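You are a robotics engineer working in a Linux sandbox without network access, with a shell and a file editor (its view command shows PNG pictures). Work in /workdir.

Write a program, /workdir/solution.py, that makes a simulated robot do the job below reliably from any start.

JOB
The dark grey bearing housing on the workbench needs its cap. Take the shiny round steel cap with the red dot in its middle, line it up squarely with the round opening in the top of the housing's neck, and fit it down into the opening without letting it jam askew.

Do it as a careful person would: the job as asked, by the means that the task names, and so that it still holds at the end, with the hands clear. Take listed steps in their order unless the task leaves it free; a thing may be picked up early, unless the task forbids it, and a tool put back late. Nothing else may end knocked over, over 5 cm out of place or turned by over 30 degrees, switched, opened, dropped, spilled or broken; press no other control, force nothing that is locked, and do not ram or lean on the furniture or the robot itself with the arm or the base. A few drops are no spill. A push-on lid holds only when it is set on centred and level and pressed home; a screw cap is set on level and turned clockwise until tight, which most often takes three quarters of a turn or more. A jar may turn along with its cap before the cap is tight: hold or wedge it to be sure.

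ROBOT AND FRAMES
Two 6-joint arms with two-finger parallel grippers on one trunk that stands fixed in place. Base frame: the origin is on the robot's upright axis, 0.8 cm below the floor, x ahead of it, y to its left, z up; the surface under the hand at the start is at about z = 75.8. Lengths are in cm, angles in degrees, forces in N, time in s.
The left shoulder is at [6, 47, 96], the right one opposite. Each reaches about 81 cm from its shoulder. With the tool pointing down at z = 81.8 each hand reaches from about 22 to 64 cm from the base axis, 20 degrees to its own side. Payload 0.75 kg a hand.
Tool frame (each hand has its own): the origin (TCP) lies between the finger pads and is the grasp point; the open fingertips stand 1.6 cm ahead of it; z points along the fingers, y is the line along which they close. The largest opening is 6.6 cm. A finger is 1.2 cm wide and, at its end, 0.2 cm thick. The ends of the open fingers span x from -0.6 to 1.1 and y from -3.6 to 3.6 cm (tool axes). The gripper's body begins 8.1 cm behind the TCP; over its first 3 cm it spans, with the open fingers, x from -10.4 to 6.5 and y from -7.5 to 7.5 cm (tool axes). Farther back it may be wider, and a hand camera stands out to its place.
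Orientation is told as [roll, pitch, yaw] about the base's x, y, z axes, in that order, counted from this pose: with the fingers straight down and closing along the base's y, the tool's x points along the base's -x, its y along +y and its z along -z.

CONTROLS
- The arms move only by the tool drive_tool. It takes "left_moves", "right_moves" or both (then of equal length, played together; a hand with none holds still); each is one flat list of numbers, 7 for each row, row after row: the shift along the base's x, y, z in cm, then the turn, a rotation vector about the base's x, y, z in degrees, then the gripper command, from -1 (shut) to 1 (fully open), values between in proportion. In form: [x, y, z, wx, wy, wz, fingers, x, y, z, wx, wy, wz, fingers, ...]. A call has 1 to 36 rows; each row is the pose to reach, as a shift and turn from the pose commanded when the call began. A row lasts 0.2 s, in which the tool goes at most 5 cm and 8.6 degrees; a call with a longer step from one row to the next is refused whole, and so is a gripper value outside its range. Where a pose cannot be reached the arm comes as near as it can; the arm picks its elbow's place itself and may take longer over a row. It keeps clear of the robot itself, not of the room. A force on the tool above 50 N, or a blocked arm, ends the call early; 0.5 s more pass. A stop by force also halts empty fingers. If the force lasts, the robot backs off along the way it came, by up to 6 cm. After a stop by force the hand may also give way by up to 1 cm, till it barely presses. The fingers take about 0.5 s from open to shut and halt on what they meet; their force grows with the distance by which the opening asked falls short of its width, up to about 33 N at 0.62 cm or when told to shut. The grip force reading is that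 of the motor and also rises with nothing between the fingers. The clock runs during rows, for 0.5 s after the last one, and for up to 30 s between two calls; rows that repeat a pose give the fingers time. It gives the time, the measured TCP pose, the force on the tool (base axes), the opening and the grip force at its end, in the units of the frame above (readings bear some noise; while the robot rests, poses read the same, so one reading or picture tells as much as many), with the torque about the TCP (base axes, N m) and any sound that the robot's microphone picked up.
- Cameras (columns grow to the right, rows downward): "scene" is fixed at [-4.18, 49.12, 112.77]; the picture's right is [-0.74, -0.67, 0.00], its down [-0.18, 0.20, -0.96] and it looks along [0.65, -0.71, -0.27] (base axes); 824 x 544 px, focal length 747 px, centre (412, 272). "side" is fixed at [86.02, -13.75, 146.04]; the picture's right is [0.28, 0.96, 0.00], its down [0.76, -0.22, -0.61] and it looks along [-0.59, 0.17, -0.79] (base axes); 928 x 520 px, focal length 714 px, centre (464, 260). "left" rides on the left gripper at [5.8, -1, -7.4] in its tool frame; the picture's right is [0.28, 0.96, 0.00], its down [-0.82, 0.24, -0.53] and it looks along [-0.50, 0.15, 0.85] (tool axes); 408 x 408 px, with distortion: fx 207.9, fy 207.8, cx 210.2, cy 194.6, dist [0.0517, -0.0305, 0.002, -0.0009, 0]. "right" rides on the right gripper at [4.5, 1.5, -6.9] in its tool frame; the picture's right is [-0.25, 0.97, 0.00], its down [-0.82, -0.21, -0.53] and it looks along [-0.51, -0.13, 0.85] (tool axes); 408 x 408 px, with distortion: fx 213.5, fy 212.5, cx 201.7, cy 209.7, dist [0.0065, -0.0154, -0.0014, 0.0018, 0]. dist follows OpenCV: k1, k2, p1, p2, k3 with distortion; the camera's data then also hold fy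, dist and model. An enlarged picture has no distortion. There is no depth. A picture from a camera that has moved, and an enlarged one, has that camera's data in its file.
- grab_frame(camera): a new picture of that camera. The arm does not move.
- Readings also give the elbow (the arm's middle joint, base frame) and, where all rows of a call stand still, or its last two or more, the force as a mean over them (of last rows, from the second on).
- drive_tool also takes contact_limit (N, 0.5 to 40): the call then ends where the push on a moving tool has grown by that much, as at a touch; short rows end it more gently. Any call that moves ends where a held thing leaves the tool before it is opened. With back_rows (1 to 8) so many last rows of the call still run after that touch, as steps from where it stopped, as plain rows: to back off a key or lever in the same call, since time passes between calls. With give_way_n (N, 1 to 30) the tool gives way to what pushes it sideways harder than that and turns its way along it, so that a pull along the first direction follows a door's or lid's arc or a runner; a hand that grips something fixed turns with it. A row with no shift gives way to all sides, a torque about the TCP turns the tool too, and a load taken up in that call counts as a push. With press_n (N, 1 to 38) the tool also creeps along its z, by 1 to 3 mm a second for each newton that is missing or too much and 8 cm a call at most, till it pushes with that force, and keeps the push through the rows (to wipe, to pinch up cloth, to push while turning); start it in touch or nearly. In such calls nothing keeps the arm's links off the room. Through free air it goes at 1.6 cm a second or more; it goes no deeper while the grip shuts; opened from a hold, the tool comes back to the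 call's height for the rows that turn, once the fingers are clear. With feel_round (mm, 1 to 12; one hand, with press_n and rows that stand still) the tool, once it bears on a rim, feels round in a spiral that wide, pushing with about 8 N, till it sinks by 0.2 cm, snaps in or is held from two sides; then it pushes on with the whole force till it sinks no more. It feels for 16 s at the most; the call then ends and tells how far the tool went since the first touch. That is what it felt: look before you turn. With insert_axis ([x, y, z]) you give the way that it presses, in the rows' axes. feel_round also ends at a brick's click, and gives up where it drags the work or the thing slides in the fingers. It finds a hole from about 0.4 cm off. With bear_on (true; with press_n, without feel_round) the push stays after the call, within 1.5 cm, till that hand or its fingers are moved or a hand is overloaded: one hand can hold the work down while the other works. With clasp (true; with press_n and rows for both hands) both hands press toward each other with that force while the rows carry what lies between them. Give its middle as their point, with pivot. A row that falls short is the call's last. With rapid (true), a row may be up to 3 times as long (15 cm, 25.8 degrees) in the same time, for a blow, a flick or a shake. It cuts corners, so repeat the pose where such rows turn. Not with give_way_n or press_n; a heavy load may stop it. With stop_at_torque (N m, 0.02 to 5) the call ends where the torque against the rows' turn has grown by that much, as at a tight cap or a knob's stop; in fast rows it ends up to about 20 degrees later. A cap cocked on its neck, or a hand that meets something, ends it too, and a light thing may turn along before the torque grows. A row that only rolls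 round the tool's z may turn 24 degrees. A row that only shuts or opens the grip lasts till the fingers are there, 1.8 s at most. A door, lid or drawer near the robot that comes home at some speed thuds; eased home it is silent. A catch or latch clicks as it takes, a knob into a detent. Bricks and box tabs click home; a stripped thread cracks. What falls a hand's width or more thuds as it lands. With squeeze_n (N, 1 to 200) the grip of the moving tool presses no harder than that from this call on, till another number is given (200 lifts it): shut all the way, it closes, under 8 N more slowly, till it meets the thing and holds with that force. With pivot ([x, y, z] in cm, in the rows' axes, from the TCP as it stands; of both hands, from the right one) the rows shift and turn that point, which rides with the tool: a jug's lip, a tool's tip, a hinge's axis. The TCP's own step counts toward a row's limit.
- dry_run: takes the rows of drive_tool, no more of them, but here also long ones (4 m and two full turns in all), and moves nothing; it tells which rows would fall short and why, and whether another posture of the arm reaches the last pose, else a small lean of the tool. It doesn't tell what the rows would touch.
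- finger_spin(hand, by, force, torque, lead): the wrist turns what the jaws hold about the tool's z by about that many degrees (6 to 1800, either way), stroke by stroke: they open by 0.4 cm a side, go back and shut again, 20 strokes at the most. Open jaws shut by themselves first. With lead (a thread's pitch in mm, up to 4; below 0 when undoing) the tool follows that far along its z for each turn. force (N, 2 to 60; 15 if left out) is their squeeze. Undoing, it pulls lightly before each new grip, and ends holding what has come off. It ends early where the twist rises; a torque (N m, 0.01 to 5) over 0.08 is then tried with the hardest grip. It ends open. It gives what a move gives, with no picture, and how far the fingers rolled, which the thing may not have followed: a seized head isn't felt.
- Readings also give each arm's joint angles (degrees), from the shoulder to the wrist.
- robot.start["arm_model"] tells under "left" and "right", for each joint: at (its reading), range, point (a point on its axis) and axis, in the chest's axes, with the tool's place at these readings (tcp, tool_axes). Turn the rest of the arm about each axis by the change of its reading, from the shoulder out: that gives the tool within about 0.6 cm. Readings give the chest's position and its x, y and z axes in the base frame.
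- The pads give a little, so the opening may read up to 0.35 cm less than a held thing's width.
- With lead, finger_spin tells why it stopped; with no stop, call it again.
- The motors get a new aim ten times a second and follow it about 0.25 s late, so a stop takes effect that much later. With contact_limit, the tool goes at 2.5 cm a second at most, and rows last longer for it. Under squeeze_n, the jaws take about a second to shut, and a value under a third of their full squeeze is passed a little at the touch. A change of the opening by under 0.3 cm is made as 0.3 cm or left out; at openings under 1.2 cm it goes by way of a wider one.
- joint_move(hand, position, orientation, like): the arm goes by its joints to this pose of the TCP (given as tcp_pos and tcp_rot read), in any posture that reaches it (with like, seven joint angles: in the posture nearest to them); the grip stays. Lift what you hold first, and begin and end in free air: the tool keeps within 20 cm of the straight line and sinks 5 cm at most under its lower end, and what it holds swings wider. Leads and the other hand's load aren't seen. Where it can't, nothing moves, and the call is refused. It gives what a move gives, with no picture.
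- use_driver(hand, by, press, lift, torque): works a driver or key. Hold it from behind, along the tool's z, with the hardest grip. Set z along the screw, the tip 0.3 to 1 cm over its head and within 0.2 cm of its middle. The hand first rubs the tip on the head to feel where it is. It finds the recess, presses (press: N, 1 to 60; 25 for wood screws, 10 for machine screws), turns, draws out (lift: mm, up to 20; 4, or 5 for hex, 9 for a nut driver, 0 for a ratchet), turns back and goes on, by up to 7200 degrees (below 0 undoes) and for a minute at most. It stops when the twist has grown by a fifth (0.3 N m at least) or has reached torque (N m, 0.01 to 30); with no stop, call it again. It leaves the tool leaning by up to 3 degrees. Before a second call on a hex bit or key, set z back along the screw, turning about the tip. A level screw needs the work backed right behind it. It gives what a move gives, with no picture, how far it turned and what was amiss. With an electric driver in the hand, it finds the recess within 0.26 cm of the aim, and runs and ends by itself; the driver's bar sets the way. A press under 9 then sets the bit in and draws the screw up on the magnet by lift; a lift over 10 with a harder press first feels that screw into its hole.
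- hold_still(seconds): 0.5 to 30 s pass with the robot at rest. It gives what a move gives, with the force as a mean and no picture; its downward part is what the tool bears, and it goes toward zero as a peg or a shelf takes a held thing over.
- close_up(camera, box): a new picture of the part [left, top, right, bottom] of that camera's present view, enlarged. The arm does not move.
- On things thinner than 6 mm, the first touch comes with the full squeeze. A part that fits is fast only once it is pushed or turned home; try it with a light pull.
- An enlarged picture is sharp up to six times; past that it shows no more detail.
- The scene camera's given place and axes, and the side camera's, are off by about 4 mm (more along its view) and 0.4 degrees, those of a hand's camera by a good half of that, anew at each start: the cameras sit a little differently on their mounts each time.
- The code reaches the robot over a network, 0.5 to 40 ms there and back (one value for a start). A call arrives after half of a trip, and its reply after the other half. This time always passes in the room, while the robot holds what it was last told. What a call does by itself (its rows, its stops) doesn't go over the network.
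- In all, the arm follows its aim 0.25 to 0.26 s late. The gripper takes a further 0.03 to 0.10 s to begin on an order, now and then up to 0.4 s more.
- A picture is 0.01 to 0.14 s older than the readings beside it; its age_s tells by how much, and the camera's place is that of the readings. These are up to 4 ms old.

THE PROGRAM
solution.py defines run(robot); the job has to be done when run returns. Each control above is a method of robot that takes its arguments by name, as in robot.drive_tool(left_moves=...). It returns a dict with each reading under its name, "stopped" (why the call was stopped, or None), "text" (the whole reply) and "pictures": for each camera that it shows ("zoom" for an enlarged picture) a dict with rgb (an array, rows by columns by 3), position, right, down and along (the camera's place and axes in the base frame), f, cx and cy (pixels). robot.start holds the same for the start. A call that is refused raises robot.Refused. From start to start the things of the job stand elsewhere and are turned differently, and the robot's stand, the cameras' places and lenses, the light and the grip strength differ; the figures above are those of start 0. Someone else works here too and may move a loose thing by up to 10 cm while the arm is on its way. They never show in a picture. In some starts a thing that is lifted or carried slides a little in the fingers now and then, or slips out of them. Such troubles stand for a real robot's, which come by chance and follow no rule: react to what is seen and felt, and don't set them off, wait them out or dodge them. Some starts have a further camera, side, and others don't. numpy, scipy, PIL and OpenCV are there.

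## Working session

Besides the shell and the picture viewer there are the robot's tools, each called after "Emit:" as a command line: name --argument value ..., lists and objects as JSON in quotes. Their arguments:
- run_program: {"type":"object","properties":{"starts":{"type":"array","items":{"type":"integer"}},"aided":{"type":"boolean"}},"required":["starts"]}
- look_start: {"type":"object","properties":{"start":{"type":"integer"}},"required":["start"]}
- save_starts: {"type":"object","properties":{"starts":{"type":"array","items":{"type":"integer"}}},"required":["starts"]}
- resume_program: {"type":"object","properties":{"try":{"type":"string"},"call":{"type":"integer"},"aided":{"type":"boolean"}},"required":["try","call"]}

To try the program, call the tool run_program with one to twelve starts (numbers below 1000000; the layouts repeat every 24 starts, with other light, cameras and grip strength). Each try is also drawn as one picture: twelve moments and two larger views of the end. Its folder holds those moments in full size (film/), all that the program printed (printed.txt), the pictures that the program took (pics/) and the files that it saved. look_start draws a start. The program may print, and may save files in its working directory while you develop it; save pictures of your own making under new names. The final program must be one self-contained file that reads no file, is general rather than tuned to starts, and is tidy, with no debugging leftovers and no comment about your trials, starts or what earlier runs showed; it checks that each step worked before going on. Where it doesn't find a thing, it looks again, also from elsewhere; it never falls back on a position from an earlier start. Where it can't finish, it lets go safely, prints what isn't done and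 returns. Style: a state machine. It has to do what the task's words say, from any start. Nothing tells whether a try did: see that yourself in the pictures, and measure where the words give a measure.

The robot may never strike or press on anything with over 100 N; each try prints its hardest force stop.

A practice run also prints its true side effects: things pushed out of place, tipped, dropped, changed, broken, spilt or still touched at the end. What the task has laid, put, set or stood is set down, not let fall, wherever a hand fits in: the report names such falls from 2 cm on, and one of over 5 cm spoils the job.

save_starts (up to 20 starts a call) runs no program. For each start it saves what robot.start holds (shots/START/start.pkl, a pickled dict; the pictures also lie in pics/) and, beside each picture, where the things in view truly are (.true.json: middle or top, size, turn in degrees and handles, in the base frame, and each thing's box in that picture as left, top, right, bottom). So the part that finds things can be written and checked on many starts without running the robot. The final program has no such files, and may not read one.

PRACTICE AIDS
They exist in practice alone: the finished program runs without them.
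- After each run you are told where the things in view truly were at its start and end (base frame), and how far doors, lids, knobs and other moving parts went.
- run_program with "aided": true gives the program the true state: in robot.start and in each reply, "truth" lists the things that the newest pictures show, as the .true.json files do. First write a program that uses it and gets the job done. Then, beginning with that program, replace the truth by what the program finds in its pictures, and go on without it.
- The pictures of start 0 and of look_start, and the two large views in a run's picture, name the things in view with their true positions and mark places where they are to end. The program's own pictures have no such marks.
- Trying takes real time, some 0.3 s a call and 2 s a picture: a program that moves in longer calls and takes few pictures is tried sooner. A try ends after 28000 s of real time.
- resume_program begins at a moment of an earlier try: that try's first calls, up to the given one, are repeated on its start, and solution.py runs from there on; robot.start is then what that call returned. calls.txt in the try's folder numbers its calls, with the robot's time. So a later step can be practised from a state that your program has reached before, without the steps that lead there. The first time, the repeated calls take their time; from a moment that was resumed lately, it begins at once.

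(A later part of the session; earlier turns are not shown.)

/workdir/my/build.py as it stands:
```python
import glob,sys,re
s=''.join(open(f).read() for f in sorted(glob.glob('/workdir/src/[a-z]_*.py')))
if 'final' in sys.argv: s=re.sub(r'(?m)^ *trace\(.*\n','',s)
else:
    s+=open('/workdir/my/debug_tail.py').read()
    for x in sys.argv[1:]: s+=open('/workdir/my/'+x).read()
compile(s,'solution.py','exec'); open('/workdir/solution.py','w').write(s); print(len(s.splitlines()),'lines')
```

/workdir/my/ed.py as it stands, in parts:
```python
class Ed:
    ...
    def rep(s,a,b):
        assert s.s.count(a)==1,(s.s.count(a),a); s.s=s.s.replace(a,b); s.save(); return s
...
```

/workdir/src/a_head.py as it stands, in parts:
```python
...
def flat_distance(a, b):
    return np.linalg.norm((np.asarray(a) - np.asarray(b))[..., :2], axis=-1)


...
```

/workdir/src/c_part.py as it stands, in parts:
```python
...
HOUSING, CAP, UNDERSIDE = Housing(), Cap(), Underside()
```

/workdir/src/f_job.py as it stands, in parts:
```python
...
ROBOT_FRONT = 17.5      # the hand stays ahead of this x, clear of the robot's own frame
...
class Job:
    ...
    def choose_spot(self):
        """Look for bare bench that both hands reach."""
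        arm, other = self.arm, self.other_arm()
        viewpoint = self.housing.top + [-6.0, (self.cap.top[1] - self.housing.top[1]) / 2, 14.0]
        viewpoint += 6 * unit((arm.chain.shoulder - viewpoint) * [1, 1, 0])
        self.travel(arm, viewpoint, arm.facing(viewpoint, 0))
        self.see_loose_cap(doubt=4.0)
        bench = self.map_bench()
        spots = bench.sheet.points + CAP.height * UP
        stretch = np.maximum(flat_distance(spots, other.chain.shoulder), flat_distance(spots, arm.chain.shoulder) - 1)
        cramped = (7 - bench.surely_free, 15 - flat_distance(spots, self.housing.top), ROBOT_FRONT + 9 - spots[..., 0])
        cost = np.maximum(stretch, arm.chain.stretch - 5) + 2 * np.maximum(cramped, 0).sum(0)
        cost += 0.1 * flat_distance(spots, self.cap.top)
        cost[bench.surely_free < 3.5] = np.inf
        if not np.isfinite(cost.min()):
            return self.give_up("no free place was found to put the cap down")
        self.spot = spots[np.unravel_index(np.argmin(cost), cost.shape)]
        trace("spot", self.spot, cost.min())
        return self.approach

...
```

```bash
cd /workdir && cat src/e_arm.py; cat my/debug_tail.py
```

```text
# ---------------------------------------------------------------- cameras and arms

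class Blocked(Exception):
    """A move was ended early."""


class Camera:
    """A camera that stands still."""

    doubt = 1.5     # how far from its expected place a part may appear, in cm

    def __init__(self, robot, name):
        self.robot, self.name = robot, name
        self.whole = View(robot.start["pictures"][name])

    def _placed(self, view):
        return view

    def lens(self):
        """The camera's present geometry (with an old picture)."""
        return self.whole

    def in_front(self):
        """Convex bodies known to hide things from this camera."""
        return []

    def picture(self):
        return self._placed(View(self.robot.grab_frame(camera=self.name)["pictures"][self.name]))

    def change(self, view, sheet):
        """How much the picture differs from the first one round each cell of the sheet."""
        pixels = view.project(sheet.points)
        differs = np.linalg.norm(view.smooth(1.0) - self.whole.smooth(1.0), axis=-1)
        differs = np.float32(np.minimum(sample(differs, pixels), 0.4) * view.shows(pixels))
        return 4 * (sheet.ring_mean(differs, 0.0, 2.0) - sheet.ring_mean(differs, 4.0, 6.0))

    def close_up(self, point, radius):
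        """An enlarged view of the ball round the point, or None if that is out of sight."""
        lens = self.lens()
        middle = lens.project(point)
        if lens.depth(point) < 2.0 or not lens.shows(middle):
            return None
        rim = lens.project(point + radius * spokes_round(unit(point - lens.eye), 12))
        low = np.clip(np.minimum(rim.min(0), middle - 24), 0, lens.size)
        high = np.clip(np.maximum(rim.max(0), middle + 24), 0, lens.size)
        reply = self.robot.close_up(camera=self.name, box=[int(v) for v in (*low, *high)])
        return self._placed(View(reply["pictures"]["zoom"]))

    def measure(self, part, guess, doubt=None):
        """The part's pose if it is seen near the guess, else None."""
        doubt = doubt or self.doubt
        view = self.close_up(guess.top, part.radius + doubt + 0.5)
        if view is None:
            return None
        pose = part.locate(view, guess, view.behind(self.in_front()), doubt)
        trace("measure", self.name, part.name, pose, view=view, items=[(part, pose)])
        return pose if pose.support >= part.least_support else None

    def measure_tumbled(self, place):
        """The side that a cap lying any way up near the place shows, and that side's pose; else None."""
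        view = self.close_up(place, 6.0)
        if view is None:
            return None
        hidden, sight = view.behind(self.in_front()), unit(view.eye - place)
        axes = [UP] + [turn(np.radians(tilt) * hinge) @ UP for tilt in (30, 60, 90) for hinge in spokes_round(UP, 16)]
        axes = [axis for axis in axes if axis @ sight > 0.2]
        blob = best_of(UNDERSIDE.locate(view, Pose(place, axis), hidden, 3.5) for axis in axes[::2])
        ray = CAP.middle(blob) - view.eye
        middle = view.eye + ray * (place[2] - view.eye[2]) / min(ray[2], -1.0)
        for face in (CAP, UNDERSIDE):
            pose = best_of(face.locate(view, Pose(middle + CAP.height / 2 * axis, axis), hidden, 2.5) for axis in axes)
            pose = face.locate(view, pose, hidden, 0.5)
            trace("tumbled", self.name, face.name, place, middle, pose, time.process_time(), view=view, items=[(face, pose)])
            if pose.support >= UNDERSIDE.least_support and pose.axis @ sight > 0.2:
                return face, pose
        return None


class HandCamera(Camera):
    """The camera on a gripper. Each of its pictures also tells where the arm now is."""

    doubt = 2.5

    def __init__(self, arm):
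        super().__init__(arm.robot, arm.side)
        self.arm = arm
        self.mount_place = (self.whole.eye - arm.position) @ arm.rotation
        self.mount_axes = self.whole.axes @ arm.rotation

    def _mounted(self, view):
        view.eye = self.arm.position + self.arm.rotation @ self.mount_place
        view.axes = self.mount_axes @ self.arm.rotation.T
        return view

    def _placed(self, view):
        self.arm.rotation_read = view.axes.T @ self.mount_axes
        self.arm.position = view.eye - self.arm.rotation_read @ self.mount_place
        return self._mounted(view)

    def lens(self):
        return self._mounted(self.whole)

    def in_front(self):
        return self.arm.fingers.bodies(self.arm.position, self.arm.rotation, self.arm.width)

    def change(self, view, sheet):
        return 0.0


class Chain:
    """The kinematics of an arm's six moving joints."""

    MOVING = [0, 1, 3, 4, 5, 6]

    def __init__(self, start, side):
        model = start["arm_model"][side]
        chest, axes = np.array(start["chest position"]), np.array(start["chest axes"])
        self.rest = np.radians(model["at"])[self.MOVING]
        self.pivots = np.array(model["point"])[self.MOVING] @ axes + chest
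        self.axes = unit(np.array(model["axis"])[self.MOVING] @ axes)
        self.position = np.array(model["tcp"]) @ axes + chest
        self.rotation = Rotation.from_matrix((np.array(model["tool_axes"]) @ axes).T).as_matrix()
        self.shoulder, elbow, wrist = self.pivots[[1, 2, 4]]
        self.upper_arm, self.forearm = np.linalg.norm(elbow - self.shoulder), np.linalg.norm(wrist - elbow)
        self.stretch = self.upper_arm + self.forearm
        self.hand_length = np.linalg.norm(self.position - wrist)

    def forward(self, joints):
        """The tool's position, rotation and Jacobian."""
        rotation, shift, axes, pivots = np.eye(3), np.zeros(3), [], []
        for pivot, axis, step in zip(self.pivots, self.axes, turn(self.axes * (joints - self.rest)[:, None])):
            axes.append(rotation @ axis)
            pivots.append(rotation @ pivot + shift)
            rotation, shift = rotation @ step, shift + rotation @ (pivot - step @ pivot)
        position = rotation @ self.position + shift
        return position, rotation @ self.rotation, np.hstack([np.cross(axes, position - np.array(pivots)), axes]).T

    def _to_wrist(self, position, rotation):
        return position - self.hand_length * rotation[:, 2] - self.shoulder

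    def spare_reach(self, position, rotation):
        return self.stretch - np.linalg.norm(self._to_wrist(position, rotation))

    def wrist_bend(self, position, rotation):
        """Degrees by which the tool points down or sideways from the forearm."""
        line = self._to_wrist(position, rotation)
        length, sideways = np.linalg.norm(line), unit(np.cross(UP, line))
        cosine = (self.forearm ** 2 + length ** 2 - self.upper_arm ** 2) / (2 * self.forearm * length)
        forearm = turn(np.arccos(np.clip(cosine, -1, 1)) * sideways) @ line / length
        along, aside, down = np.array([forearm, sideways, np.cross(sideways, forearm)]) @ rotation[:, 2]
        return np.degrees(np.arctan2(np.hypot(aside, max(down, 0.0)), along))

    def inverse(self, position, rotation, joints):
        """Joint angles for the pose, drawn toward the shoulder if it is out of reach."""
        inward = unit((self.shoulder - position) * [1, 1, 0])
        position = position + 1.2 * max(0.0, 0.6 - self.spare_reach(position, rotation)) * inward
        for _ in range(40):
            at, turned, jacobian = self.forward(joints)
            step = np.linalg.lstsq(jacobian, np.append(position - at, rotvec_of(rotation @ turned.T)), rcond=None)[0]
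            largest = np.abs(step).max()
            if largest < 1e-6:
                break
            joints = joints + step * min(1.0, 0.15 / largest)
        return joints


class Arm:
    """One arm. Its joints stick, so each is led across its dead band whenever it reverses."""

    DEAD_BAND = np.radians([0.24, 2.2, 0.5, 0.4, 0.45, 0.4])
    JERK = np.radians([0.08, 0.16, 0.16, 0.16, 0.2, 0.12])      # how unevenly a joint follows a small step
    SHOULDER = 1
    MOST_ROWS = 36
    FIRM, LIGHT = 200, 4    # squeeze, N
    MOST_LAG = 0.9      # how much farther than in free air the aim may lie below the hand

    def __init__(self, robot, side):
        self.robot, self.side = robot, side
        self.chain = Chain(robot.start, side)
        self.skew = np.eye(3)               # the tool's true rotation against the one read, with the arm ahead
        self.aim = self.chain.rest.copy()   # commanded joint angles
        self.wind = self.DEAD_BAND / 2      # where each aim lies within its dead band
        self.grip = 1.0
        self._take(robot.start)
        self.free_lag = self._lag()
        self.camera = HandCamera(self)
        self.fingers = Fingers()
        self.see_fingers(self.camera.whole)

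    def _take(self, readings):
        self.position, angles, self.width, joints = (
            np.array(readings[f"{self.side}_{name}"], float) for name in ("tcp_pos", "tcp_rot", "grip_width", "joint angles"))
        self.rotation_read = Rotation.from_euler("xyz", angles, degrees=True).as_matrix() @ TOOL_DOWN
        self.joints_read = np.radians(joints)[Chain.MOVING]

    def _heading(self, point):
        outward = point - self.chain.shoulder
        return turn(np.arctan2(outward[1], outward[0]) * UP)

    def _skew_at(self, position):
        heading = self._heading(position)
        return heading @ self.skew @ heading.T

    def _as_read(self, tip, rotation):
        """The TCP's position and rotation as they would be read with the fingertips in this pose."""
        position = tip - rotation @ self.fingers.tip
        return position, self._skew_at(position).T @ rotation

    @property
    def rotation(self):
        return self._skew_at(self.position) @ self.rotation_read

    @property
    def tip(self):
        return self.position + self.rotation @ self.fingers.tip

    def see_fingers(self, view):
        self.fingers.calibrate(view, self.position, self.rotation, self.width)

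    def level_by(self, pose):
        """Correct the tool's read tilt by a part known to stand upright; returns its corrected pose."""
        correction, heading = turn(swing(pose.axis, UP)), self._heading(self.position)
        self.skew = heading.T @ correction @ heading @ self.skew
        return pose.moved(correction, self.position, self.position)

    def facing(self, point, lean, twist=0.0):
        """Tool rotation over a point: fingers down, leaning away from the shoulder, turned by twist."""
        return self._heading(point) @ Rotation.from_euler("yz", [-lean, twist], degrees=True).as_matrix() @ TOOL_DOWN

    def _angles(self, point, rotation):
        """The tool's lean about two level axes and its twist, as seen from the shoulder."""
        local = self._heading(point).T @ rotation @ TOOL_DOWN.T
        lean = swing(UP, local[:, 2])
        return lean + rotvec_of(turn(-lean) @ local)

    def spare_reach(self, tip, rotation):
        """What is left of the arm's stretch. A nearly straight wrist can't be steered, so it counts as little."""
        pose = self._as_read(tip, rotation)
        return min(self.chain.spare_reach(*pose), (self.chain.wrist_bend(*pose) - 12.0) / 5.0)

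    def _joints_for(self, tip, rotation, seed):
        return self.chain.inverse(*self._as_read(tip, rotation), seed)

    def _joints(self):
        return self._joints_for(self.tip, self.rotation, self.joints_read)

    def _jacobian(self):
        """How the fingertips shift and the tool turns with each joint."""
        jacobian = self.chain.forward(self._joints())[2]
        jacobian[:3] += np.cross(jacobian[3:].T, self.tip - self.position).T
        return jacobian

    def _lag(self):
        return self.position[2] - self.chain.forward(self.aim - self.wind)[0][2]

    def bears(self):
        """Whether the hand rests on something."""
        return self._lag() - self.free_lag > self.MOST_LAG

    def _send(self, plan, squeeze=FIRM):
        """Command one pair of aim and wind in each row."""
        for first in range(0, len(plan), self.MOST_ROWS):
            origin, turned, _ = self.chain.forward(self.aim)
            part, rows = plan[first:first + self.MOST_ROWS], []
            for aim, _ in part:
                position, rotation, _ = self.chain.forward(aim)
                rows += [*(position - origin), *np.degrees(rotvec_of(rotation @ turned.T)), self.grip]
            reply = self.robot.drive_tool(squeeze_n=squeeze, **{f"{self.side}_moves": [float(v) for v in rows]})
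            self._take(reply)
            self.aim, self.wind = part[-1]
            if reply["stopped"] or np.degrees(np.abs(self.aim - self.joints_read)).max() > 40:
                self.aim, self.wind = self._joints(), self.DEAD_BAND / 2
                raise Blocked(reply["stopped"] or "the arm took another posture")

    def _play(self, steps):
        """Turn the joints by these steps, one in each row."""
        aim, wind, plan = self.aim, self.wind, []
        for step in steps:
            wound = np.where(np.abs(step) < 1e-4, wind, (step > 0) * self.DEAD_BAND)
            aim, wind = aim + step + wound - wind, wound
            plan.append((aim, wind))
        self._send(plan)

    def move(self, tip, rotation, pace=2.0):
        """Take the fingertips straight through free air to a pose, at a mean of pace cm a row."""
        start, first, last = self.tip, self._angles(self.tip, self.rotation), self._angles(tip, rotation)
        spin = max(np.linalg.norm(last - first), np.linalg.norm(rotvec_of(rotation @ self.rotation.T)))
        count = 2 + int(max(np.linalg.norm(tip - start) / pace, np.degrees(spin) / 3.0))
        path = [self._joints()]
        for share in (1 - np.cos(np.linspace(0, np.pi, count + 1)[1:])) / 2:
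            point, angles = start + share * (tip - start), first + share * (last - first)
            turned = self._heading(point) @ turn(angles * [1, 1, 0]) @ turn(angles * UP) @ TOOL_DOWN
            path.append(self._joints_for(point, turned, path[-1]))
        self._play([*np.diff(path, axis=0), np.zeros(6)])
        self.free_lag = self._lag()
        trace("move", self.side, tip, self.tip - tip, np.degrees(rotvec_of(self.rotation @ rotation.T)), self.free_lag)

    def rise_to(self, height):
        if self.tip[2] < height - 0.5:
            self.move(np.append(self.tip[:2], height), self.rotation)

    def arc(self):
        """The way that the shoulder alone takes the fingertips, for each cm upward."""
        way = self._jacobian()[:3, self.SHOULDER]
        return way / way[2]

    def sink(self):
        """Lower the hand a little by the shoulder alone, which disturbs its place least; False if it bears."""
        start = self.tip[2]
        step = -0.15 * np.eye(6)[self.SHOULDER] / self._jacobian()[2, self.SHOULDER]
        while self.tip[2] > start - 0.08:
            if self.bears():
                return False
            self._play([step])
            trace("  sink", self.tip, self._lag() - self.free_lag)
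        return True

    def press_down(self, lowest):
        """Sink until the hand bears, or the fingertips are at this height."""
        while self.tip[2] > lowest and self.sink():
            pass

    def settle(self, tip, rotation, sideways, vertical, tilt, tries):
        """Nudge the hand toward the pose; True if it was within these bounds (cm, degrees) to begin with."""
        weights = np.diag(1 / np.array([sideways, sideways, vertical, *np.radians([tilt, tilt, 8.0])]))
        weights[:2, 2] = -self.arc()[:2] / sideways
        for done in range(tries):
            error = weights @ np.append(tip - self.tip, rotvec_of(rotation @ self.rotation.T))
            if max(np.linalg.norm(error[:2]), abs(error[2]), np.linalg.norm(error[3:5])) < 1:
                return done == 0
            if error[2] < 0 and self.bears():
                raise Blocked("the hand rests on something")
            step = self._best_step(weights @ self._jacobian(), error)
            rows = 1 + int(np.degrees(np.abs(step).max()) / 2.0)
            self._play([step / rows] * rows)
            trace("  nudge", np.degrees(step), self.tip - tip, np.degrees(rotvec_of(self.rotation @ rotation.T)), self._lag() - self.free_lag)
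        return False

    def _best_step(self, jacobian, error):
        """The step that should leave the least error, given that each joint it uses adds some of its own."""
        options = []
        for used in itertools.islice(itertools.product((0, 1), repeat=6), 1, None):
            step = np.linalg.lstsq(jacobian * used, error, rcond=None)[0] * used
            crossing = np.abs((step > 0) * self.DEAD_BAND - self.wind)
            scatter = (self.JERK + 0.06 * crossing + 0.1 * np.abs(step)) * used
            options.append((np.sum((jacobian @ step - error) ** 2) + 0.3 * np.sum((jacobian * scatter) ** 2), step))
        return min(options, key=lambda option: option[0])[1]

    def grip_to(self, width):
        self.grip = 2 * width / WIDEST - 1
        self._send([(self.aim, self.wind)] * 5)

    def open_to(self, width):
        """Move the fingers. Joints and grip are eased first, so that neither hand nor cap springs away."""
        self._send([(self.aim - self.wind + self.DEAD_BAND / 2, self.DEAD_BAND / 2)] * 3, self.LIGHT)
        self.grip = 2 * width / WIDEST - 1
        self._send([(self.aim, self.wind)] * 4, self.LIGHT if width else self.FIRM)




# ---- development only
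import os, pickle, time
np.set_printoptions(precision=2, suppress=True, linewidth=200)
_log = open("log.txt", "w"); _n = [0]; _link = []
_li = Arm._take
def _take(self, readings):
    _li(self, readings); _link[:] = [readings]
Arm._take = _take
_print = print
def print(*a, **k):
    if k: return _print(*a, **k)
    if a[0] == "state:": return _print(a[1][:6] if a[1][:4] != "look" else "L" + a[1][9:12], end=" ")
    _print(" ".join(str(x) for x in a)[:110])
def _fmt(a):
    if isinstance(a, Pose): return "P(%s %s s%.2f)" % (a.top, np.array2string(a.axis, precision=3), a.support)
    if isinstance(a, (float, np.floating)): return "%.2f" % a
    if isinstance(a, (tuple, list)): return "(" + " ".join(_fmt(x) for x in a) + ")"
    return str(a)
def trace(*a, view=None, items=(), hidden=nothing_hidden, image=None):
    tag = ""
    if view is not None:
        image = (255 * (view.rgb / 255) ** .7).astype(np.uint8)
        for part, pose in items:
            P = part.edges(pose, view.eye)[0]
            px = np.round(view.project(P[~hidden(P)])); px = px[view.shows(px)].astype(int)
            image[px[:, 1], px[:, 0]] = (0, 255, 0)
    if image is not None:
        _n[0] += 1; tag = "#%d" % _n[0]
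        cv2.imwrite("d%03d.jpg" % _n[0], np.uint8(image)[..., ::-1])
    r = _link[0]
    print("%.1f" % r["time"], *[_fmt(x) for x in a], tag, file=_log, flush=True)
def truth_now(robot, arm):
    if "truth" not in robot.start: return None
    r = robot.grab_frame(camera=arm.side)
    T = {t["name"]: t for t in r["truth"] if "centre" in t}; c = T.get("steel cap", {})
    return "| z%s t%s H%s fz%s lag%.1f" % (c.get("centre", "???")[2], c.get("tilt"), T.get("bearing housing", {}).get("centre", "???")[:2], _link[0][arm.side + "_ft_force"][2], arm._lag() - arm.free_lag)
```

```bash
cd /workdir && grep -E "STATE|TWIST|underside|grasp|plan|spot" runs/055_start50/log.txt | cut -c1-190 | head -110; cat my/x_tumble.py my/x_flip.py
```

```text
0.0 STATE survey 
0.0 STATE plan 
0.0 plan (0 39) (45.60 0.00) 
6.3 STATE choose_spot 
10.8 spot [34.96 -0.41 75.9 ] 57.18 
10.8 STATE approach 
13.9 grasp right (9 0) [0.37 0.19 1.72] 0.84 
17.4 STATE look_for_cap 
19.4 STATE survey 
19.4 STATE plan 
19.4 plan (0 39) (95.57 22.41) 
19.4 STATE choose_spot 
23.6 spot [35.72  0.26 75.87] 57.30 
23.6 STATE approach 
27.1 grasp right (18 0) [0.37 0.19 1.72] 0.84 
32.5 STATE grasp 
53.3 STATE set_down 
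75.6 STATE plan 
75.6 plan (0 39) (0.00 0.00) 
81.5 STATE approach 
85.8 grasp left (9 0) [0.16 0.14 1.43] 0.86 
90.9 STATE grasp 
100.8 STATE carry 
107.8 STATE recover 
109.3 STATE look_for_cap 
111.7 STATE survey 
111.7 STATE inspect 
124.6 STATE search_bench 
135.4 tumbled side underside [32.    2.25 76.09] [32.28  2.47 76.09] P([31.93  2.34 76.27] [-0.001  0.006  1.   ] s0.91) 51.63 #55
135.4 STATE plan 
135.4 plan (0 39) (0.00 0.00) 
135.4 STATE choose_spot 
160.7 measure left underside P([32.57  0.99 76.33] [-0.015  0.01   1.   ] s0.65) #56
160.7 spot [30.52 -0.31 76.32] 57.01 
160.7 STATE approach 
163.7 measure left underside P([31.76  1.34 76.19] [ 0.008 -0.003  1.   ] s0.64) #59
163.7 grasp left (45 -30) [0.16 0.14 1.44] 0.89 
169.5 measure left underside P([31.6   3.55 77.22] [ 0.015 -0.012  1.   ] s0.06) #61
169.5 STATE look_for_cap 
171.3 STATE survey 
171.3 STATE inspect 
187.4 STATE search_bench 
197.8 tumbled side underside [32.    2.25 76.11] [32.3   2.48 76.11] P([31.92  2.34 76.27] [-0.001  0.006  1.   ] s0.90) 85.73 #82
197.8 STATE plan 
197.8 plan (0 39) (0.00 0.00) 
197.8 STATE choose_spot 
220.9 measure left underside P([32.61  0.97 76.31] [-0.015  0.009  1.   ] s0.65) #83
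220.9 spot [31.55  2.15 76.31] 57.67 
220.9 STATE approach 
223.9 measure left underside P([31.76  1.27 76.21] [ 0.003 -0.001  1.   ] s0.65) #86
223.9 grasp left (45 -30) [0.16 0.14 1.44] 0.89 
229.6 measure left underside P([31.83  3.4  75.68] [ 0.042 -0.078  0.996] s0.91) #88
231.4 measure left underside P([32.22  3.02 75.66] [-0.003 -0.007  1.   ] s0.90) #89
231.4 STATE grasp 
232.7 measure left underside P([32.12  3.07 75.6 ] [ 0.004 -0.003  1.   ] s0.94) #90
235.4 STATE stand_up 
235.4 TWIST 45.10 135 0.57 
235.4 STATE set_down 
255.0 STATE look_for_cap 
256.1 STATE survey 
256.1 STATE inspect 
268.8 STATE search_bench 
282.2 tumbled side underside [31.25  1.75 76.09] [31.44  1.95 76.09] P([31.08  1.81 76.26] [0.    0.006 1.   ] s0.91) 123.39 #112
282.2 STATE plan 
282.2 plan (0 36) (0.00 0.00) 
282.2 STATE choose_spot 
308.2 measure left underside P([31.51  0.81 76.25] [-0.002 -0.01   1.   ] s0.67) #113
308.2 spot [30.48  0.11 76.35] 57.08 
308.2 STATE approach 
311.2 measure left underside P([30.93  0.76 76.19] [0.006 0.003 1.   ] s0.61) #116
311.2 grasp left (45 -30) [0.16 0.14 1.44] 0.89 
317.2 measure left underside P([31.02  2.88 75.67] [ 0.038 -0.086  0.996] s0.91) #118
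319.1 measure left underside P([31.36  2.46 75.65] [-0.005 -0.004  1.   ] s0.89) #119
319.1 STATE grasp 
321.1 measure left underside P([31.31  2.48 75.6 ] [ 0.003 -0.004  1.   ] s0.92) #120
323.9 STATE stand_up 
323.9 TWIST 44.93 135 0.54 
323.9 STATE set_down 
343.8 STATE look_for_cap 
344.9 STATE survey 
344.9 STATE inspect 
358.1 STATE search_bench 
371.3 tumbled side underside [30.25 -0.25 76.09] [30.35  0.05 76.09] P([30.01 -0.09 76.3 ] [-0.     0.004  1.   ] s0.91) 161.02 #142
371.3 STATE plan 
371.3 plan (0 36) (0.00 0.00) 
371.3 STATE choose_spot 
396.6 measure left underside P([30.45 -1.17 76.25] [-0.002 -0.009  1.   ] s0.65) #143
396.6 spot [30.4  -1.34 76.35] 56.77 
396.6 STATE approach 
399.6 measure left underside P([29.78 -1.17 76.17] [ 0.003 -0.001  1.   ] s0.65) #146
399.6 grasp left (45 -30) [0.16 0.14 1.44] 0.89 
405.6 measure left underside P([29.99  0.9  75.7 ] [ 0.038 -0.085  0.996] s0.87) #148
407.2 measure left underside P([30.34  0.43 75.68] [-0.005 -0.001  1.   ] s0.91) #149


_carry = Job.carry; _done = []
def carry(self):
    if _done: return _carry(self)
    _done.append(1)
    rng = np.random.default_rng(int(abs(self.robot.start["left_tcp_pos"][0]) * 1000) + 7)
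    arm = self.arm
    way = unit((arm.tip - self.housing.top) * [1, 1, 0])
    off = rng.choice([1.0, 2.0, 3.0, 4.0, 5.0, 6.0, 7.0, 8.0])
    tip, rotation = self.pose_in_bore(3.0)
    tip = tip + off * way
    self.travel(arm, tip, rotation); arm.settle(tip, rotation, 0.3, 0.3, 2, 8)
    arm.open_to(5.0)
    print("DROP at", off, truth_now(self.robot, arm))
    return self.recover
Job.carry = carry
Job.MOST_STEPS = 50


_sv = Job.survey; _phase = [0]
def survey(self):
    global CAP, UNDERSIDE
    if _phase[0] == 1:
        CAP, UNDERSIDE = UNDERSIDE, CAP
        _phase[0] = 2 if self.pushes else 0
        if self.pushes: print("FLIPPED")
        self.pushes = 0
    r = _sv(self)
    if _phase[0] == 0:
        _phase[0] = 1; CAP, UNDERSIDE = UNDERSIDE, CAP
    return r
Job.survey = survey
Job.MOST_STEPS = 44
```

```bash
cd /workdir/my && cat ed.py && python3 - <<'E'
from ed import Ed
e=Ed('f_job.py')
e.rep("""        cramped = (7 - bench.surely_free, 15 - flat_distance(spots, self.housing.top), ROBOT_FRONT + 9 - spots[..., 0])
""","""        front = ROBOT_FRONT + (9 if self.face is CAP else 16)     # turning the cap over takes more room
        cramped = (7 - bench.surely_free, 15 - flat_distance(spots, self.housing.top), front - spots[..., 0])
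""")
E
cd /workdir && grep -n "front = " src/f_job.py && python3 my/build.py
```

```text
class Ed:
    def __init__(s,p): s.p='/workdir/src/'+p; s.s=open(s.p).read()
    def rep(s,a,b):
        assert s.s.count(a)==1,(s.s.count(a),a); s.s=s.s.replace(a,b); s.save(); return s
    def cut(s,a,b,new):
        i=s.s.index(a); j=s.s.index(b,i); s.s=s.s[:i]+new+s.s[j:]; s.save(); return s
    def save(s): open(s.p,'w').write(s.s)
209:        front = ROBOT_FRONT + (9 if self.face is CAP else 16)     # turning the cap over takes more room
1490 lines
```

Emit:
run_program --starts '[138,139,140,141,142,143,144,145,146,147,148,149]'

```text
start 138: the program ran to its end; ended at 96 s after 94 calls; force stops 0; side effects: none; picture: runs/056_start138/film.png
truly, at the start (base frame, cm): steel cap middle [44.4, -1.6, 75.5], turned 95.0 degrees; bearing housing bore top [44.2, 17.0, 76.4], turned 88.0 degrees; bearing housing middle [44.2, 17.0, 78.5], turned 88.0 degrees; combination pliers middle [54.9, 8.9, 75.6], turned 83.0 degrees; combination pliers handle middle [56.7, 8.8, 75.6], turned to 0.0 degrees (shut 0.0, open 32.0); steel hammer middle [50.5, 40.1, 76.4], turned 92.0 degrees; tied copper hank middle [67.3, 3.2, 76.2], turned 99.0 degrees; bent washer middle [62.6, 37.7, 75.1], turned 139.0 degrees; tied copper hank middle [67.5, 26.4, 75.9], turned -33.0 degrees; bent washer's raised half middle [63.6, 36.8, 75.1], turned to 0.0 degrees (shut 0.0, open 30.0); long screwdriver middle [49.4, -28.5, 75.8], turned 110.0 degrees
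truly, at the end (base frame, cm): steel cap middle [44.1, 17.1, 77.1], turned 108.0 degrees; bearing housing bore top [44.1, 17.0, 76.4], turned 88.0 degrees; bearing housing middle [44.1, 17.0, 78.5], turned 88.0 degrees; long screwdriver middle [49.4, -28.5, 75.8], turned 110.0 degrees; steel hammer middle [50.5, 40.1, 76.4], turned 92.0 degrees; combination pliers middle [54.9, 8.9, 75.6], turned 83.0 degrees; combination pliers handle middle [56.7, 8.8, 75.6], turned to 0.0 degrees (shut 0.0, open 32.0); bent washer middle [62.6, 37.7, 75.1], turned 139.0 degrees; bent washer's raised half middle [63.6, 36.8, 75.1], turned to 0.0 degrees (shut 0.0, open 30.0); tied copper hank middle [67.5, 26.4, 75.9], turned -33.0 degrees
truly, parts that move: combination pliers handle turns from 0 (shut) to 32 (open) degrees: 0 at the start, 0 to 0 on the way, 0 at the end; bent washer's raised half turns from 0 (shut) to 30 (open) degrees: 0 at the start, 0 to 0 on the way, 0 at the end
survey plan approa grasp carry line_u insert releas inspec Done: the cap lies level at the bottom of the bore.

start 139: the program ran to its end; ended at 126 s after 111 calls; force stops 0; side effects: none; picture: runs/056_start139/film.png
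truly, at the start (base frame, cm): steel cap middle [52.4, -3.2, 76.2], turned 89.0 degrees; bearing housing middle [51.1, 16.8, 79.2], turned 93.0 degrees
truly, at the end (base frame, cm): steel cap middle [51.1, 16.9, 77.8], turned 125.0 degrees; bearing housing bore top [51.1, 16.8, 77.2], turned 93.0 degrees; bearing housing middle [51.1, 16.8, 79.2], turned 93.0 degrees; steel hammer middle [61.1, 37.5, 77.2], turned 84.0 degrees
truly, parts that move: combination pliers handle turns from 0 (shut) to 32 (open) degrees: 0 at the start, 0 to 0 on the way, 0 at the end; bent washer's raised half turns from 0 (shut) to 30 (open) degrees: 0 at the start, 0 to 0 on the way, 0 at the end; scrap scale tare button slides from 0 (shut) to 2 (open) mm: -0 at the start, -0 to -0 on the way, -0 at the end
survey plan choose approa grasp set_do plan approa grasp carry line_u insert releas inspec Done: the cap lies level at the bottom of the bore.

start 140: the program ran to its end; ended at 175 s after 185 calls; force stops 0; side effects: none; picture: runs/056_start140/film.png
truly, at the start (base frame, cm): steel cap middle [35.8, -11.2, 76.1], turned 94.0 degrees; bearing housing bore top [33.0, 8.8, 77.1], turned 93.0 degrees; bearing housing middle [33.0, 8.8, 79.1], turned 93.0 degrees; combination pliers middle [44.8, -2.0, 76.2], turned 98.0 degrees; combination pliers handle middle [46.5, -1.6, 76.2], turned to 0.0 degrees (shut 0.0, open 32.0); bent washer's raised half middle [50.9, 29.8, 75.7], turned to 0.0 degrees (shut 0.0, open 30.0); bent washer middle [50.0, 30.8, 75.7], turned 131.0 degrees; steel hammer middle [39.8, 34.9, 77.0], turned 109.0 degrees; tied copper hank middle [61.5, 18.0, 76.7], turned 109.0 degrees; tied copper hank middle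 [59.0, -5.1, 77.0], turned 104.0 degrees; copper scrap tray middle [64.6, -11.3, 78.2], turned 94.0 degrees; long screwdriver middle [43.5, -36.5, 76.5], turned 84.0 degrees; tied copper hank middle [69.2, -18.4, 77.0], turned 169.0 degrees
truly, at the end (base frame, cm): steel cap middle [33.1, 8.9, 77.7], turned 107.0 degrees; bearing housing bore top [33.0, 8.9, 77.1], turned 93.0 degrees; steel hammer middle [39.8, 34.9, 77.0], turned 109.0 degrees; bearing housing middle [33.0, 8.9, 79.1], turned 93.0 degrees; long screwdriver middle [43.5, -36.5, 76.5], turned 84.0 degrees; bent washer middle [50.0, 30.8, 75.7], turned 131.0 degrees; bent washer's raised half middle [50.9, 29.8, 75.7], turned to 0.0 degrees (shut 0.0, open 30.0); combination pliers middle [44.8, -2.0, 76.2], turned 98.0 degrees; combination pliers handle middle [46.5, -1.6, 76.2], turned to 0.0 degrees (shut 0.0, open 32.0); tied copper hank middle [61.5, 18.0, 76.7], turned 109.0 degrees; scrap scale tare button middle [56.3, -51.3, 77.4], slid to -0.0 (shut 0.0, open 0.2)
truly, parts that move: combination pliers handle turns from 0 (shut) to 32 (open) degrees: 0 at the start, 0 to 0 on the way, 0 at the end; bent washer's raised half turns from 0 (shut) to 30 (open) degrees: 0 at the start, 0 to 0 on the way, 0 at the end; scrap scale tare button slides from 0 (shut) to 2 (open) mm: -0 at the start, -0 to -0 on the way, -0 at the end
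survey plan approa grasp carry line_u insert line_u insert line_u insert releas inspec Done: the cap lies level at the bottom of the bore.

start 141: the program ran to its end; ended at 767 s after 169 calls; force stops 0; side effects: none; picture: runs/056_start141/film.png
truly, at the start (base frame, cm): steel cap middle [47.4, -19.7, 75.0], turned 88.0 degrees; bearing housing bore top [47.2, 1.8, 75.9], turned 91.0 degrees; bearing housing middle [47.2, 1.8, 78.0], turned 91.0 degrees; steel hammer middle [58.5, 18.7, 75.8], turned 97.0 degrees; long screwdriver middle [51.1, -46.2, 75.4], turned 93.0 degrees; combination pliers middle [60.7, -6.7, 75.1], turned 90.0 degrees; combination pliers handle middle [62.5, -6.6, 75.1], turned to 0.0 degrees (shut 0.0, open 32.0); tied copper hank middle [71.9, -15.4, 75.8], turned 96.0 degrees; bent washer's raised half middle [67.1, 19.4, 74.6], turned to 0.0 degrees (shut 0.0, open 30.0); bent washer middle [67.1, 20.8, 74.6], turned 91.0 degrees; copper scrap tray middle [76.2, -23.1, 77.1], turned 86.0 degrees; tied copper hank middle [71.8, 9.7, 75.5], turned 138.0 degrees
truly, at the end (base frame, cm): steel cap middle [47.1, 1.8, 76.6], turned 107.0 degrees; steel hammer middle [58.5, 18.7, 75.8], turned 97.0 degrees; bearing housing middle [47.2, 1.8, 78.0], turned 91.0 degrees; long screwdriver middle [51.1, -46.2, 75.4], turned 93.0 degrees
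truly, parts that move: combination pliers handle turns from 0 (shut) to 32 (open) degrees: 0 at the start, 0 to 0 on the way, 0 at the end; bent washer's raised half turns from 0 (shut) to 30 (open) degrees: 0 at the start, 0 to 0 on the way, 0 at the end
survey plan approa grasp carry line_u insert line_u insert line_u insert releas inspec search NOT DONE: the cap is seen neither in the bore nor on the bench.

start 142: the program ran to its end; ended at 156 s after 143 calls; force stops 0; side effects: none; picture: runs/056_start142/film.png
truly, at the start (base frame, cm): steel cap middle [49.1, -15.4, 75.6], turned 90.0 degrees; bearing housing bore top [44.2, 4.7, 76.6], turned 89.0 degrees; bearing housing middle [44.2, 4.7, 78.6], turned 89.0 degrees; combination pliers middle [55.0, 0.5, 75.7], turned 74.0 degrees; combination pliers handle middle [56.8, 0.1, 75.7], turned to 0.0 degrees (shut 0.0, open 32.0); steel hammer middle [54.8, 24.1, 76.5], turned 90.0 degrees; bent washer middle [62.8, 17.8, 75.3], turned 140.0 degrees; bent washer's raised half middle [63.8, 16.9, 75.3], turned to 0.0 degrees (shut 0.0, open 30.0); tied copper hank middle [69.4, 11.9, 76.2], turned 86.0 degrees
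truly, at the end (base frame, cm): steel cap middle [44.2, 4.7, 77.2], turned 129.0 degrees; bearing housing bore top [44.2, 4.7, 76.6], turned 89.0 degrees; steel hammer middle [54.8, 24.1, 76.5], turned 90.0 degrees; bearing housing middle [44.2, 4.7, 78.6], turned 89.0 degrees; bent washer middle [62.8, 17.8, 75.3], turned 140.0 degrees; bent washer's raised half middle [63.8, 16.9, 75.3], turned to 0.0 degrees (shut 0.0, open 30.0); long screwdriver middle [59.6, -40.6, 76.0], turned 94.0 degrees
truly, parts that move: combination pliers handle turns from 0 (shut) to 32 (open) degrees: 0 at the start, 0 to 0 on the way, 0 at the end; bent washer's raised half turns from 0 (shut) to 30 (open) degrees: 0 at the start, 0 to 0 on the way, 0 at the end
survey plan choose approa grasp set_do plan approa grasp carry line_u insert line_u insert releas inspec Done: the cap lies level at the bottom of the bore.

start 143: the program ran to its end; ended at 155 s after 142 calls; force stops 0; side effects: none; picture: runs/056_start143/film.png
truly, at the start (base frame, cm): steel cap middle [51.1, -15.5, 76.1], turned 95.0 degrees; bearing housing middle [49.1, 4.1, 79.1], turned 89.0 degrees; combination pliers middle [61.9, -1.6, 76.3], turned 96.0 degrees; steel hammer middle [51.6, 26.4, 77.1], turned 106.0 degrees; combination pliers handle middle [63.7, -1.2, 76.3], turned to 0.0 degrees (shut 0.0, open 32.0)
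truly, at the end (base frame, cm): steel cap middle [49.1, 4.2, 77.7], turned 135.0 degrees; bearing housing bore top [49.1, 4.1, 77.1], turned 89.0 degrees; steel hammer middle [51.6, 26.4, 77.1], turned 106.0 degrees; bearing housing middle [49.1, 4.1, 79.1], turned 89.0 degrees
truly, parts that move: combination pliers handle turns from 0 (shut) to 32 (open) degrees: 0 at the start, 0 to 0 on the way, 0 at the end; bent washer's raised half turns from 0 (shut) to 30 (open) degrees: 0 at the start, 0 to 0 on the way, 0 at the end
survey plan choose approa grasp set_do plan approa grasp carry line_u insert line_u insert releas inspec Done: the cap lies level at the bottom of the bore.

start 144: the program ran to its end; ended at 126 s after 107 calls; force stops 0; side effects: none; picture: runs/056_start144/film.png
truly, at the start (base frame, cm): steel cap middle [55.5, -8.8, 76.4], turned 96.0 degrees; bearing housing middle [51.3, 10.2, 79.4], turned 93.0 degrees; combination pliers middle [63.7, 5.3, 76.5], turned 100.0 degrees; bent washer middle [63.2, 25.3, 76.0], turned 144.0 degrees; bent washer's raised half middle [64.3, 24.6, 76.0], turned to 0.0 degrees (shut 0.0, open 30.0); combination pliers handle middle [65.4, 5.7, 76.5], turned to 0.0 degrees (shut 0.0, open 32.0)
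truly, at the end (base frame, cm): steel cap middle [51.3, 10.3, 78.0], turned 132.0 degrees; bearing housing bore top [51.3, 10.2, 77.3], turned 93.0 degrees; bearing housing middle [51.3, 10.2, 79.4], turned 93.0 degrees; steel hammer middle [56.3, 35.5, 77.3], turned 92.0 degrees; bent washer middle [63.2, 25.3, 76.0], turned 144.0 degrees; long screwdriver middle [62.6, -34.3, 76.8], turned 89.0 degrees; bent washer's raised half middle [64.3, 24.6, 76.0], turned to 0.0 degrees (shut 0.0, open 30.0)
truly, parts that move: bent washer's raised half turns from 0 (shut) to 30 (open) degrees: 0 at the start, 0 to 0 on the way, 0 at the end; combination pliers handle turns from 0 (shut) to 32 (open) degrees: 0 at the start, 0 to 0 on the way, 0 at the end
survey plan choose approa grasp set_do plan approa grasp carry line_u insert releas inspec Done: the cap lies level at the bottom of the bore.

start 145: the program ran to its end; ended at 100 s after 91 calls; force stops 0; side effects: none; picture: runs/056_start145/film.png
truly, at the start (base frame, cm): steel cap middle [43.4, -13.4, 76.4], turned 90.0 degrees; bearing housing bore top [41.3, 5.9, 77.3], turned 88.0 degrees; bearing housing middle [41.3, 5.9, 79.4], turned 88.0 degrees; combination pliers middle [53.7, -0.8, 76.5], turned 94.0 degrees; combination pliers handle middle [55.5, -0.6, 76.5], turned to 0.0 degrees (shut 0.0, open 32.0); bent washer's raised half middle [55.3, 27.5, 76.0], turned to 0.0 degrees (shut 0.0, open 30.0); bent washer middle [55.1, 28.9, 76.0], turned 100.0 degrees; tied copper hank middle [66.1, -7.4, 77.2], turned 103.0 degrees; steel hammer middle [47.5, 34.5, 77.2], turned 53.0 degrees
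truly, at the end (base frame, cm): steel cap middle [41.3, 5.8, 78.0], turned 107.0 degrees; bearing housing bore top [41.3, 5.8, 77.3], turned 88.0 degrees; bearing housing middle [41.3, 5.8, 79.4], turned 88.0 degrees; steel hammer middle [47.5, 34.5, 77.2], turned 53.0 degrees; bent washer middle [55.1, 28.9, 76.0], turned 100.0 degrees; bent washer's raised half middle [55.3, 27.5, 76.0], turned to 0.0 degrees (shut 0.0, open 30.0); long screwdriver middle [56.1, -37.9, 76.7], turned 93.0 degrees; combination pliers middle [53.7, -0.8, 76.5], turned 94.0 degrees
truly, parts that move: combination pliers handle turns from 0 (shut) to 32 (open) degrees: 0 at the start, 0 to 0 on the way, 0 at the end; bent washer's raised half turns from 0 (shut) to 30 (open) degrees: 0 at the start, 0 to 0 on the way, 0 at the end
survey plan approa grasp carry line_u insert releas inspec Done: the cap lies level at the bottom of the bore.

start 146: the program ran to its end; ended at 188 s after 190 calls; force stops 0; side effects: none; picture: runs/056_start146/film.png
truly, at the start (base frame, cm): steel cap middle [48.2, -8.8, 75.4], turned 88.0 degrees; bearing housing bore top [47.8, 9.4, 76.3], turned 86.0 degrees; bearing housing middle [47.8, 9.4, 78.4], turned 86.0 degrees; steel hammer middle [54.0, 33.6, 76.2], turned 51.0 degrees; combination pliers middle [59.5, 2.8, 75.5], turned 92.0 degrees; tied copper hank middle [67.0, 16.1, 75.9], turned -86.0 degrees; bent washer's raised half middle [66.3, 26.6, 75.0], turned to 0.0 degrees (shut 0.0, open 30.0); combination pliers handle middle [61.3, 3.0, 75.5], turned to 0.0 degrees (shut 0.0, open 32.0); bent washer middle [67.2, 27.5, 75.0], turned 44.0 degrees
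truly, at the end (base frame, cm): steel cap middle [47.8, 9.5, 77.0], turned 123.0 degrees; bearing housing bore top [47.8, 9.4, 76.3], turned 86.0 degrees; bearing housing middle [47.8, 9.4, 78.4], turned 86.0 degrees; steel hammer middle [54.0, 33.6, 76.2], turned 51.0 degrees; long screwdriver middle [58.9, -33.4, 75.8], turned 91.0 degrees
truly, parts that move: bent washer's raised half turns from 0 (shut) to 30 (open) degrees: 0 at the start, 0 to 0 on the way, 0 at the end; combination pliers handle turns from 0 (shut) to 32 (open) degrees: 0 at the start, 0 to 0 on the way, 0 at the end
survey plan choose approa grasp set_do plan approa grasp carry line_u insert releas inspec Done: the cap lies level at the bottom of the bore.

start 147: the program ran to its end; ended at 106 s after 89 calls; force stops 0; side effects: none; picture: runs/056_start147/film.png
truly, at the start (base frame, cm): steel cap middle [47.0, -5.6, 75.1], turned 92.0 degrees; bearing housing bore top [47.4, 14.8, 76.1], turned 89.0 degrees; bearing housing middle [47.4, 14.8, 78.1], turned 89.0 degrees; steel hammer middle [57.0, 38.9, 76.0], turned 102.0 degrees; combination pliers middle [56.6, 4.7, 75.2], turned 82.0 degrees; bent washer middle [66.6, 31.6, 74.8], turned 130.0 degrees; bent washer's raised half middle [67.4, 30.5, 74.8], turned to 0.0 degrees (shut 0.0, open 30.0); combination pliers handle middle [58.4, 4.6, 75.2], turned to 0.0 degrees (shut 0.0, open 32.0); tied copper hank middle [70.7, 22.6, 75.6], turned 83.0 degrees
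truly, at the end (base frame, cm): steel cap middle [47.4, 14.9, 76.7], turned 115.0 degrees; bearing housing bore top [47.4, 14.8, 76.1], turned 89.0 degrees; bearing housing middle [47.4, 14.8, 78.1], turned 89.0 degrees; long screwdriver middle [56.5, -29.8, 75.5], turned 90.0 degrees; steel hammer middle [57.0, 38.9, 76.0], turned 102.0 degrees; combination pliers middle [56.6, 4.7, 75.2], turned 82.0 degrees
truly, parts that move: bent washer's raised half turns from 0 (shut) to 30 (open) degrees: 0 at the start, 0 to 0 on the way, 0 at the end; combination pliers handle turns from 0 (shut) to 32 (open) degrees: 0 at the start, 0 to 0 on the way, 0 at the end
survey plan choose approa grasp set_do interrupted: stopped in row 6 (right hand): the held thing left the tool; the commanded pose is now the measur
recove Lcap survey plan approa grasp carry line_u insert releas inspec Done: the cap lies level at the bottom of the bore.

start 148: the program ran to its end; ended at 74 s after 69 calls; force stops 0; side effects: none; picture: runs/056_start148/film.png
truly, at the start (base frame, cm): steel cap middle [40.9, -1.8, 76.0], turned 82.0 degrees; bearing housing bore top [40.2, 16.7, 76.9], turned 84.0 degrees; bent washer middle [51.6, 32.1, 75.6], turned 128.0 degrees; bent washer's raised half middle [52.5, 31.0, 75.6], turned to 0.0 degrees (shut 0.0, open 30.0); bearing housing middle [40.2, 16.7, 79.0], turned 84.0 degrees; steel hammer middle [57.1, 43.8, 76.8], turned 125.0 degrees; tied copper hank middle [61.1, 24.8, 76.6], turned 98.0 degrees; combination pliers middle [53.3, 10.4, 76.1], turned 91.0 degrees; combination pliers handle middle [55.1, 10.5, 76.1], turned to 0.0 degrees (shut 0.0, open 32.0); tied copper hank middle [64.1, 2.1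, 76.9], turned 97.0 degrees
truly, at the end (base frame, cm): steel cap middle [40.2, 16.7, 77.6], turned 98.0 degrees; bearing housing bore top [40.2, 16.7, 76.9], turned 84.0 degrees; bearing housing middle [40.2, 16.7, 79.0], turned 84.0 degrees; bent washer middle [51.6, 32.1, 75.6], turned 128.0 degrees; long screwdriver middle [48.0, -33.2, 76.4], turned 119.0 degrees; bent washer's raised half middle [52.5, 31.0, 75.6], turned to 0.0 degrees (shut 0.0, open 30.0); combination pliers middle [53.3, 10.4, 76.1], turned 91.0 degrees; scrap scale tare button middle [60.2, -38.7, 77.3], slid to -0.0 (shut 0.0, open 0.2); combination pliers handle middle [55.1, 10.5, 76.1], turned to 0.0 degrees (shut 0.0, open 32.0); tied copper hank middle [61.1, 24.8, 76.6], turned 98.0 degrees; steel hammer middle [57.1, 43.8, 76.8], turned 125.0 degrees
truly, parts that move: bent washer's raised half turns from 0 (shut) to 30 (open) degrees: 0 at the start, 0 to 0 on the way, 0 at the end; combination pliers handle turns from 0 (shut) to 32 (open) degrees: 0 at the start, 0 to 0 on the way, 0 at the end; scrap scale tare button slides from 0 (shut) to 2 (open) mm: -0 at the start, -0 to -0 on the way, -0 at the end
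survey plan approa Lcap survey plan approa grasp carry line_u insert releas inspec Done: the cap lies level at the bottom of the bore.

start 149: the program ran to its end; ended at 74 s after 68 calls; force stops 0; side effects: none; picture: runs/056_start149/film.png
truly, at the start (base frame, cm): steel cap middle [38.1, -8.9, 76.1], turned 96.0 degrees; bearing housing bore top [33.9, 11.4, 77.1], turned 88.0 degrees; bearing housing middle [33.9, 11.4, 79.1], turned 88.0 degrees; combination pliers middle [45.2, 2.1, 76.3], turned 88.0 degrees; combination pliers handle middle [47.0, 2.1, 76.3], turned to 0.0 degrees (shut 0.0, open 32.0); long screwdriver middle [44.7, -33.6, 76.5], turned 109.0 degrees; tied copper hank middle [58.8, -2.3, 76.9], turned 104.0 degrees; copper scrap tray middle [63.9, -8.6, 78.4], turned 94.0 degrees; bent washer's raised half middle [51.3, 28.8, 75.8], turned to 0.0 degrees (shut 0.0, open 30.0); bent washer middle [52.2, 29.8, 75.8], turned 48.0 degrees; scrap scale tare button middle [57.0, -42.5, 77.5], slid to -0.0 (shut 0.0, open 0.2); tied copper hank middle [68.1, -16.0, 76.9], turned 169.0 degrees; tied copper hank middle [61.2, 17.5, 76.6], turned 148.0 degrees; steel hammer middle [36.9, 34.5, 77.0], turned 70.0 degrees; scrap scale middle [67.2, -41.3, 76.4], turned -116.0 degrees
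truly, at the end (base frame, cm): steel cap middle [33.9, 11.5, 77.7], turned 104.0 degrees; bearing housing bore top [33.8, 11.5, 77.1], turned 88.0 degrees; bearing housing middle [33.8, 11.5, 79.1], turned 88.0 degrees; steel hammer middle [36.9, 34.5, 77.0], turned 70.0 degrees; long screwdriver middle [44.7, -33.6, 76.5], turned 109.0 degrees; bent washer's raised half middle [51.3, 28.8, 75.8], turned to 0.0 degrees (shut 0.0, open 30.0); scrap scale tare button middle [57.0, -42.5, 77.5], slid to -0.0 (shut 0.0, open 0.2); combination pliers middle [45.2, 2.1, 76.3], turned 88.0 degrees; combination pliers handle middle [47.0, 2.1, 76.3], turned to 0.0 degrees (shut 0.0, open 32.0); tied copper hank middle [61.2, 17.5, 76.6], turned 148.0 degrees
truly, parts that move: combination pliers handle turns from 0 (shut) to 32 (open) degrees: 0 at the start, 0 to 0 on the way, 0 at the end; bent washer's raised half turns from 0 (shut) to 30 (open) degrees: 0 at the start, 0 to 0 on the way, 0 at the end; scrap scale tare button slides from 0 (shut) to 2 (open) mm: -0 at the start, -0 to -0 on the way, -0 at the end
survey plan approa grasp carry line_u insert releas inspec Done: the cap lies level at the bottom of the bore.
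```

```bash
cd /workdir && grep -nE "STATE|BORE|near housing|INS|RESULT" runs/056_start141/log.txt | cut -c1-170 | tail -40; cat my/m.py
```

```text
1:0.0 STATE survey 
4:0.0 STATE plan 
7:6.7 STATE approach 
17:15.4 STATE grasp 
22:19.5 STATE carry 
28:25.1 STATE line_up 
30:28.1 STATE insert 
33:28.1 INS off 0.21 gap 0.76 tilt 0.35 depth 0.64 False 
45:35.6 INS off 0.03 gap 0.57 tilt 0.32 depth 0.64 False 
49:37.2 INS off 0.07 gap 0.54 tilt 0.09 depth 0.64 False 
55:40.3 INS off 0.12 gap 0.45 tilt 0.31 depth 0.64 False 
65:46.2 INS off 0.18 gap 0.14 tilt 0.34 depth 0.65 False 
69:47.8 INS off 0.05 gap 0.03 tilt 0.39 depth 0.64 False 
77:52.5 INS off 0.13 gap -0.09 tilt 2.63 depth 0.66 False 
78:52.5 STATE line_up 
81:55.8 STATE insert 
84:55.8 INS off 0.08 gap 0.18 tilt 0.09 depth 0.66 False 
89:58.1 INS off 0.02 gap 0.17 tilt 0.05 depth 0.66 False 
99:64.0 INS off 0.17 gap 0.21 tilt 0.38 depth 0.66 True 
100:64.0 STATE line_up 
103:67.2 STATE insert 
106:67.2 INS off 0.07 gap 0.53 tilt 0.41 depth 0.66 False 
110:68.8 INS off 0.07 gap 0.53 tilt 0.24 depth 0.66 False 
116:72.0 INS off 0.15 gap 0.57 tilt 0.71 depth 0.66 False 
122:75.0 INS off 0.19 gap 0.39 tilt 0.99 depth 0.66 False 
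126:76.6 INS off 0.06 gap 0.38 tilt 0.37 depth 0.65 False 
130:78.2 INS off 0.15 gap 0.30 tilt 0.70 depth 0.66 False 
135:80.6 INS off 0.05 gap 0.27 tilt 0.35 depth 0.66 False 
140:82.9 INS off 0.05 gap 0.18 tilt 0.27 depth 0.66 False 
144:84.5 INS off 0.05 gap 0.05 tilt 0.17 depth 0.66 False 
148:86.1 INS off 0.04 gap -0.03 tilt 0.13 depth 0.66 False 
152:87.6 INS off 0.09 gap -0.22 tilt 0.16 depth 0.63 False 
157:89.9 INS off 0.08 gap -0.42 tilt 0.39 depth 0.63 False 
158:89.9 STATE release 
161:94.9 STATE inspect 
165:106.4 near housing 7.00 P([47.13  1.82 82.11] [0.027 0.064 0.998] s0.63) #58
166:106.4 near housing 4.20 P([47.13  1.82 82.11] [0.028 0.063 0.998] s0.63) #59
167:106.4 BORE P([47.28  2.16 77.85] [0. 0. 1.] s0.00) None #60
169:106.4 STATE search_bench 
import sys,glob; sys.path.insert(0,'/workdir/my')
from lib import *
d=sorted(glob.glob('/workdir/runs/*_start'+sys.argv[1]))[-1]+'/' if '_' not in sys.argv[1] else '/workdir/runs/'+sys.argv[1]+'/'
n=[int(x) for x in sys.argv[2:]]
montage([d+'d%03d.jpg'%i for i in n],'/workdir/my/a.jpg',min(3,len(n)) if len(n)!=4 else 2,(440,440))
```

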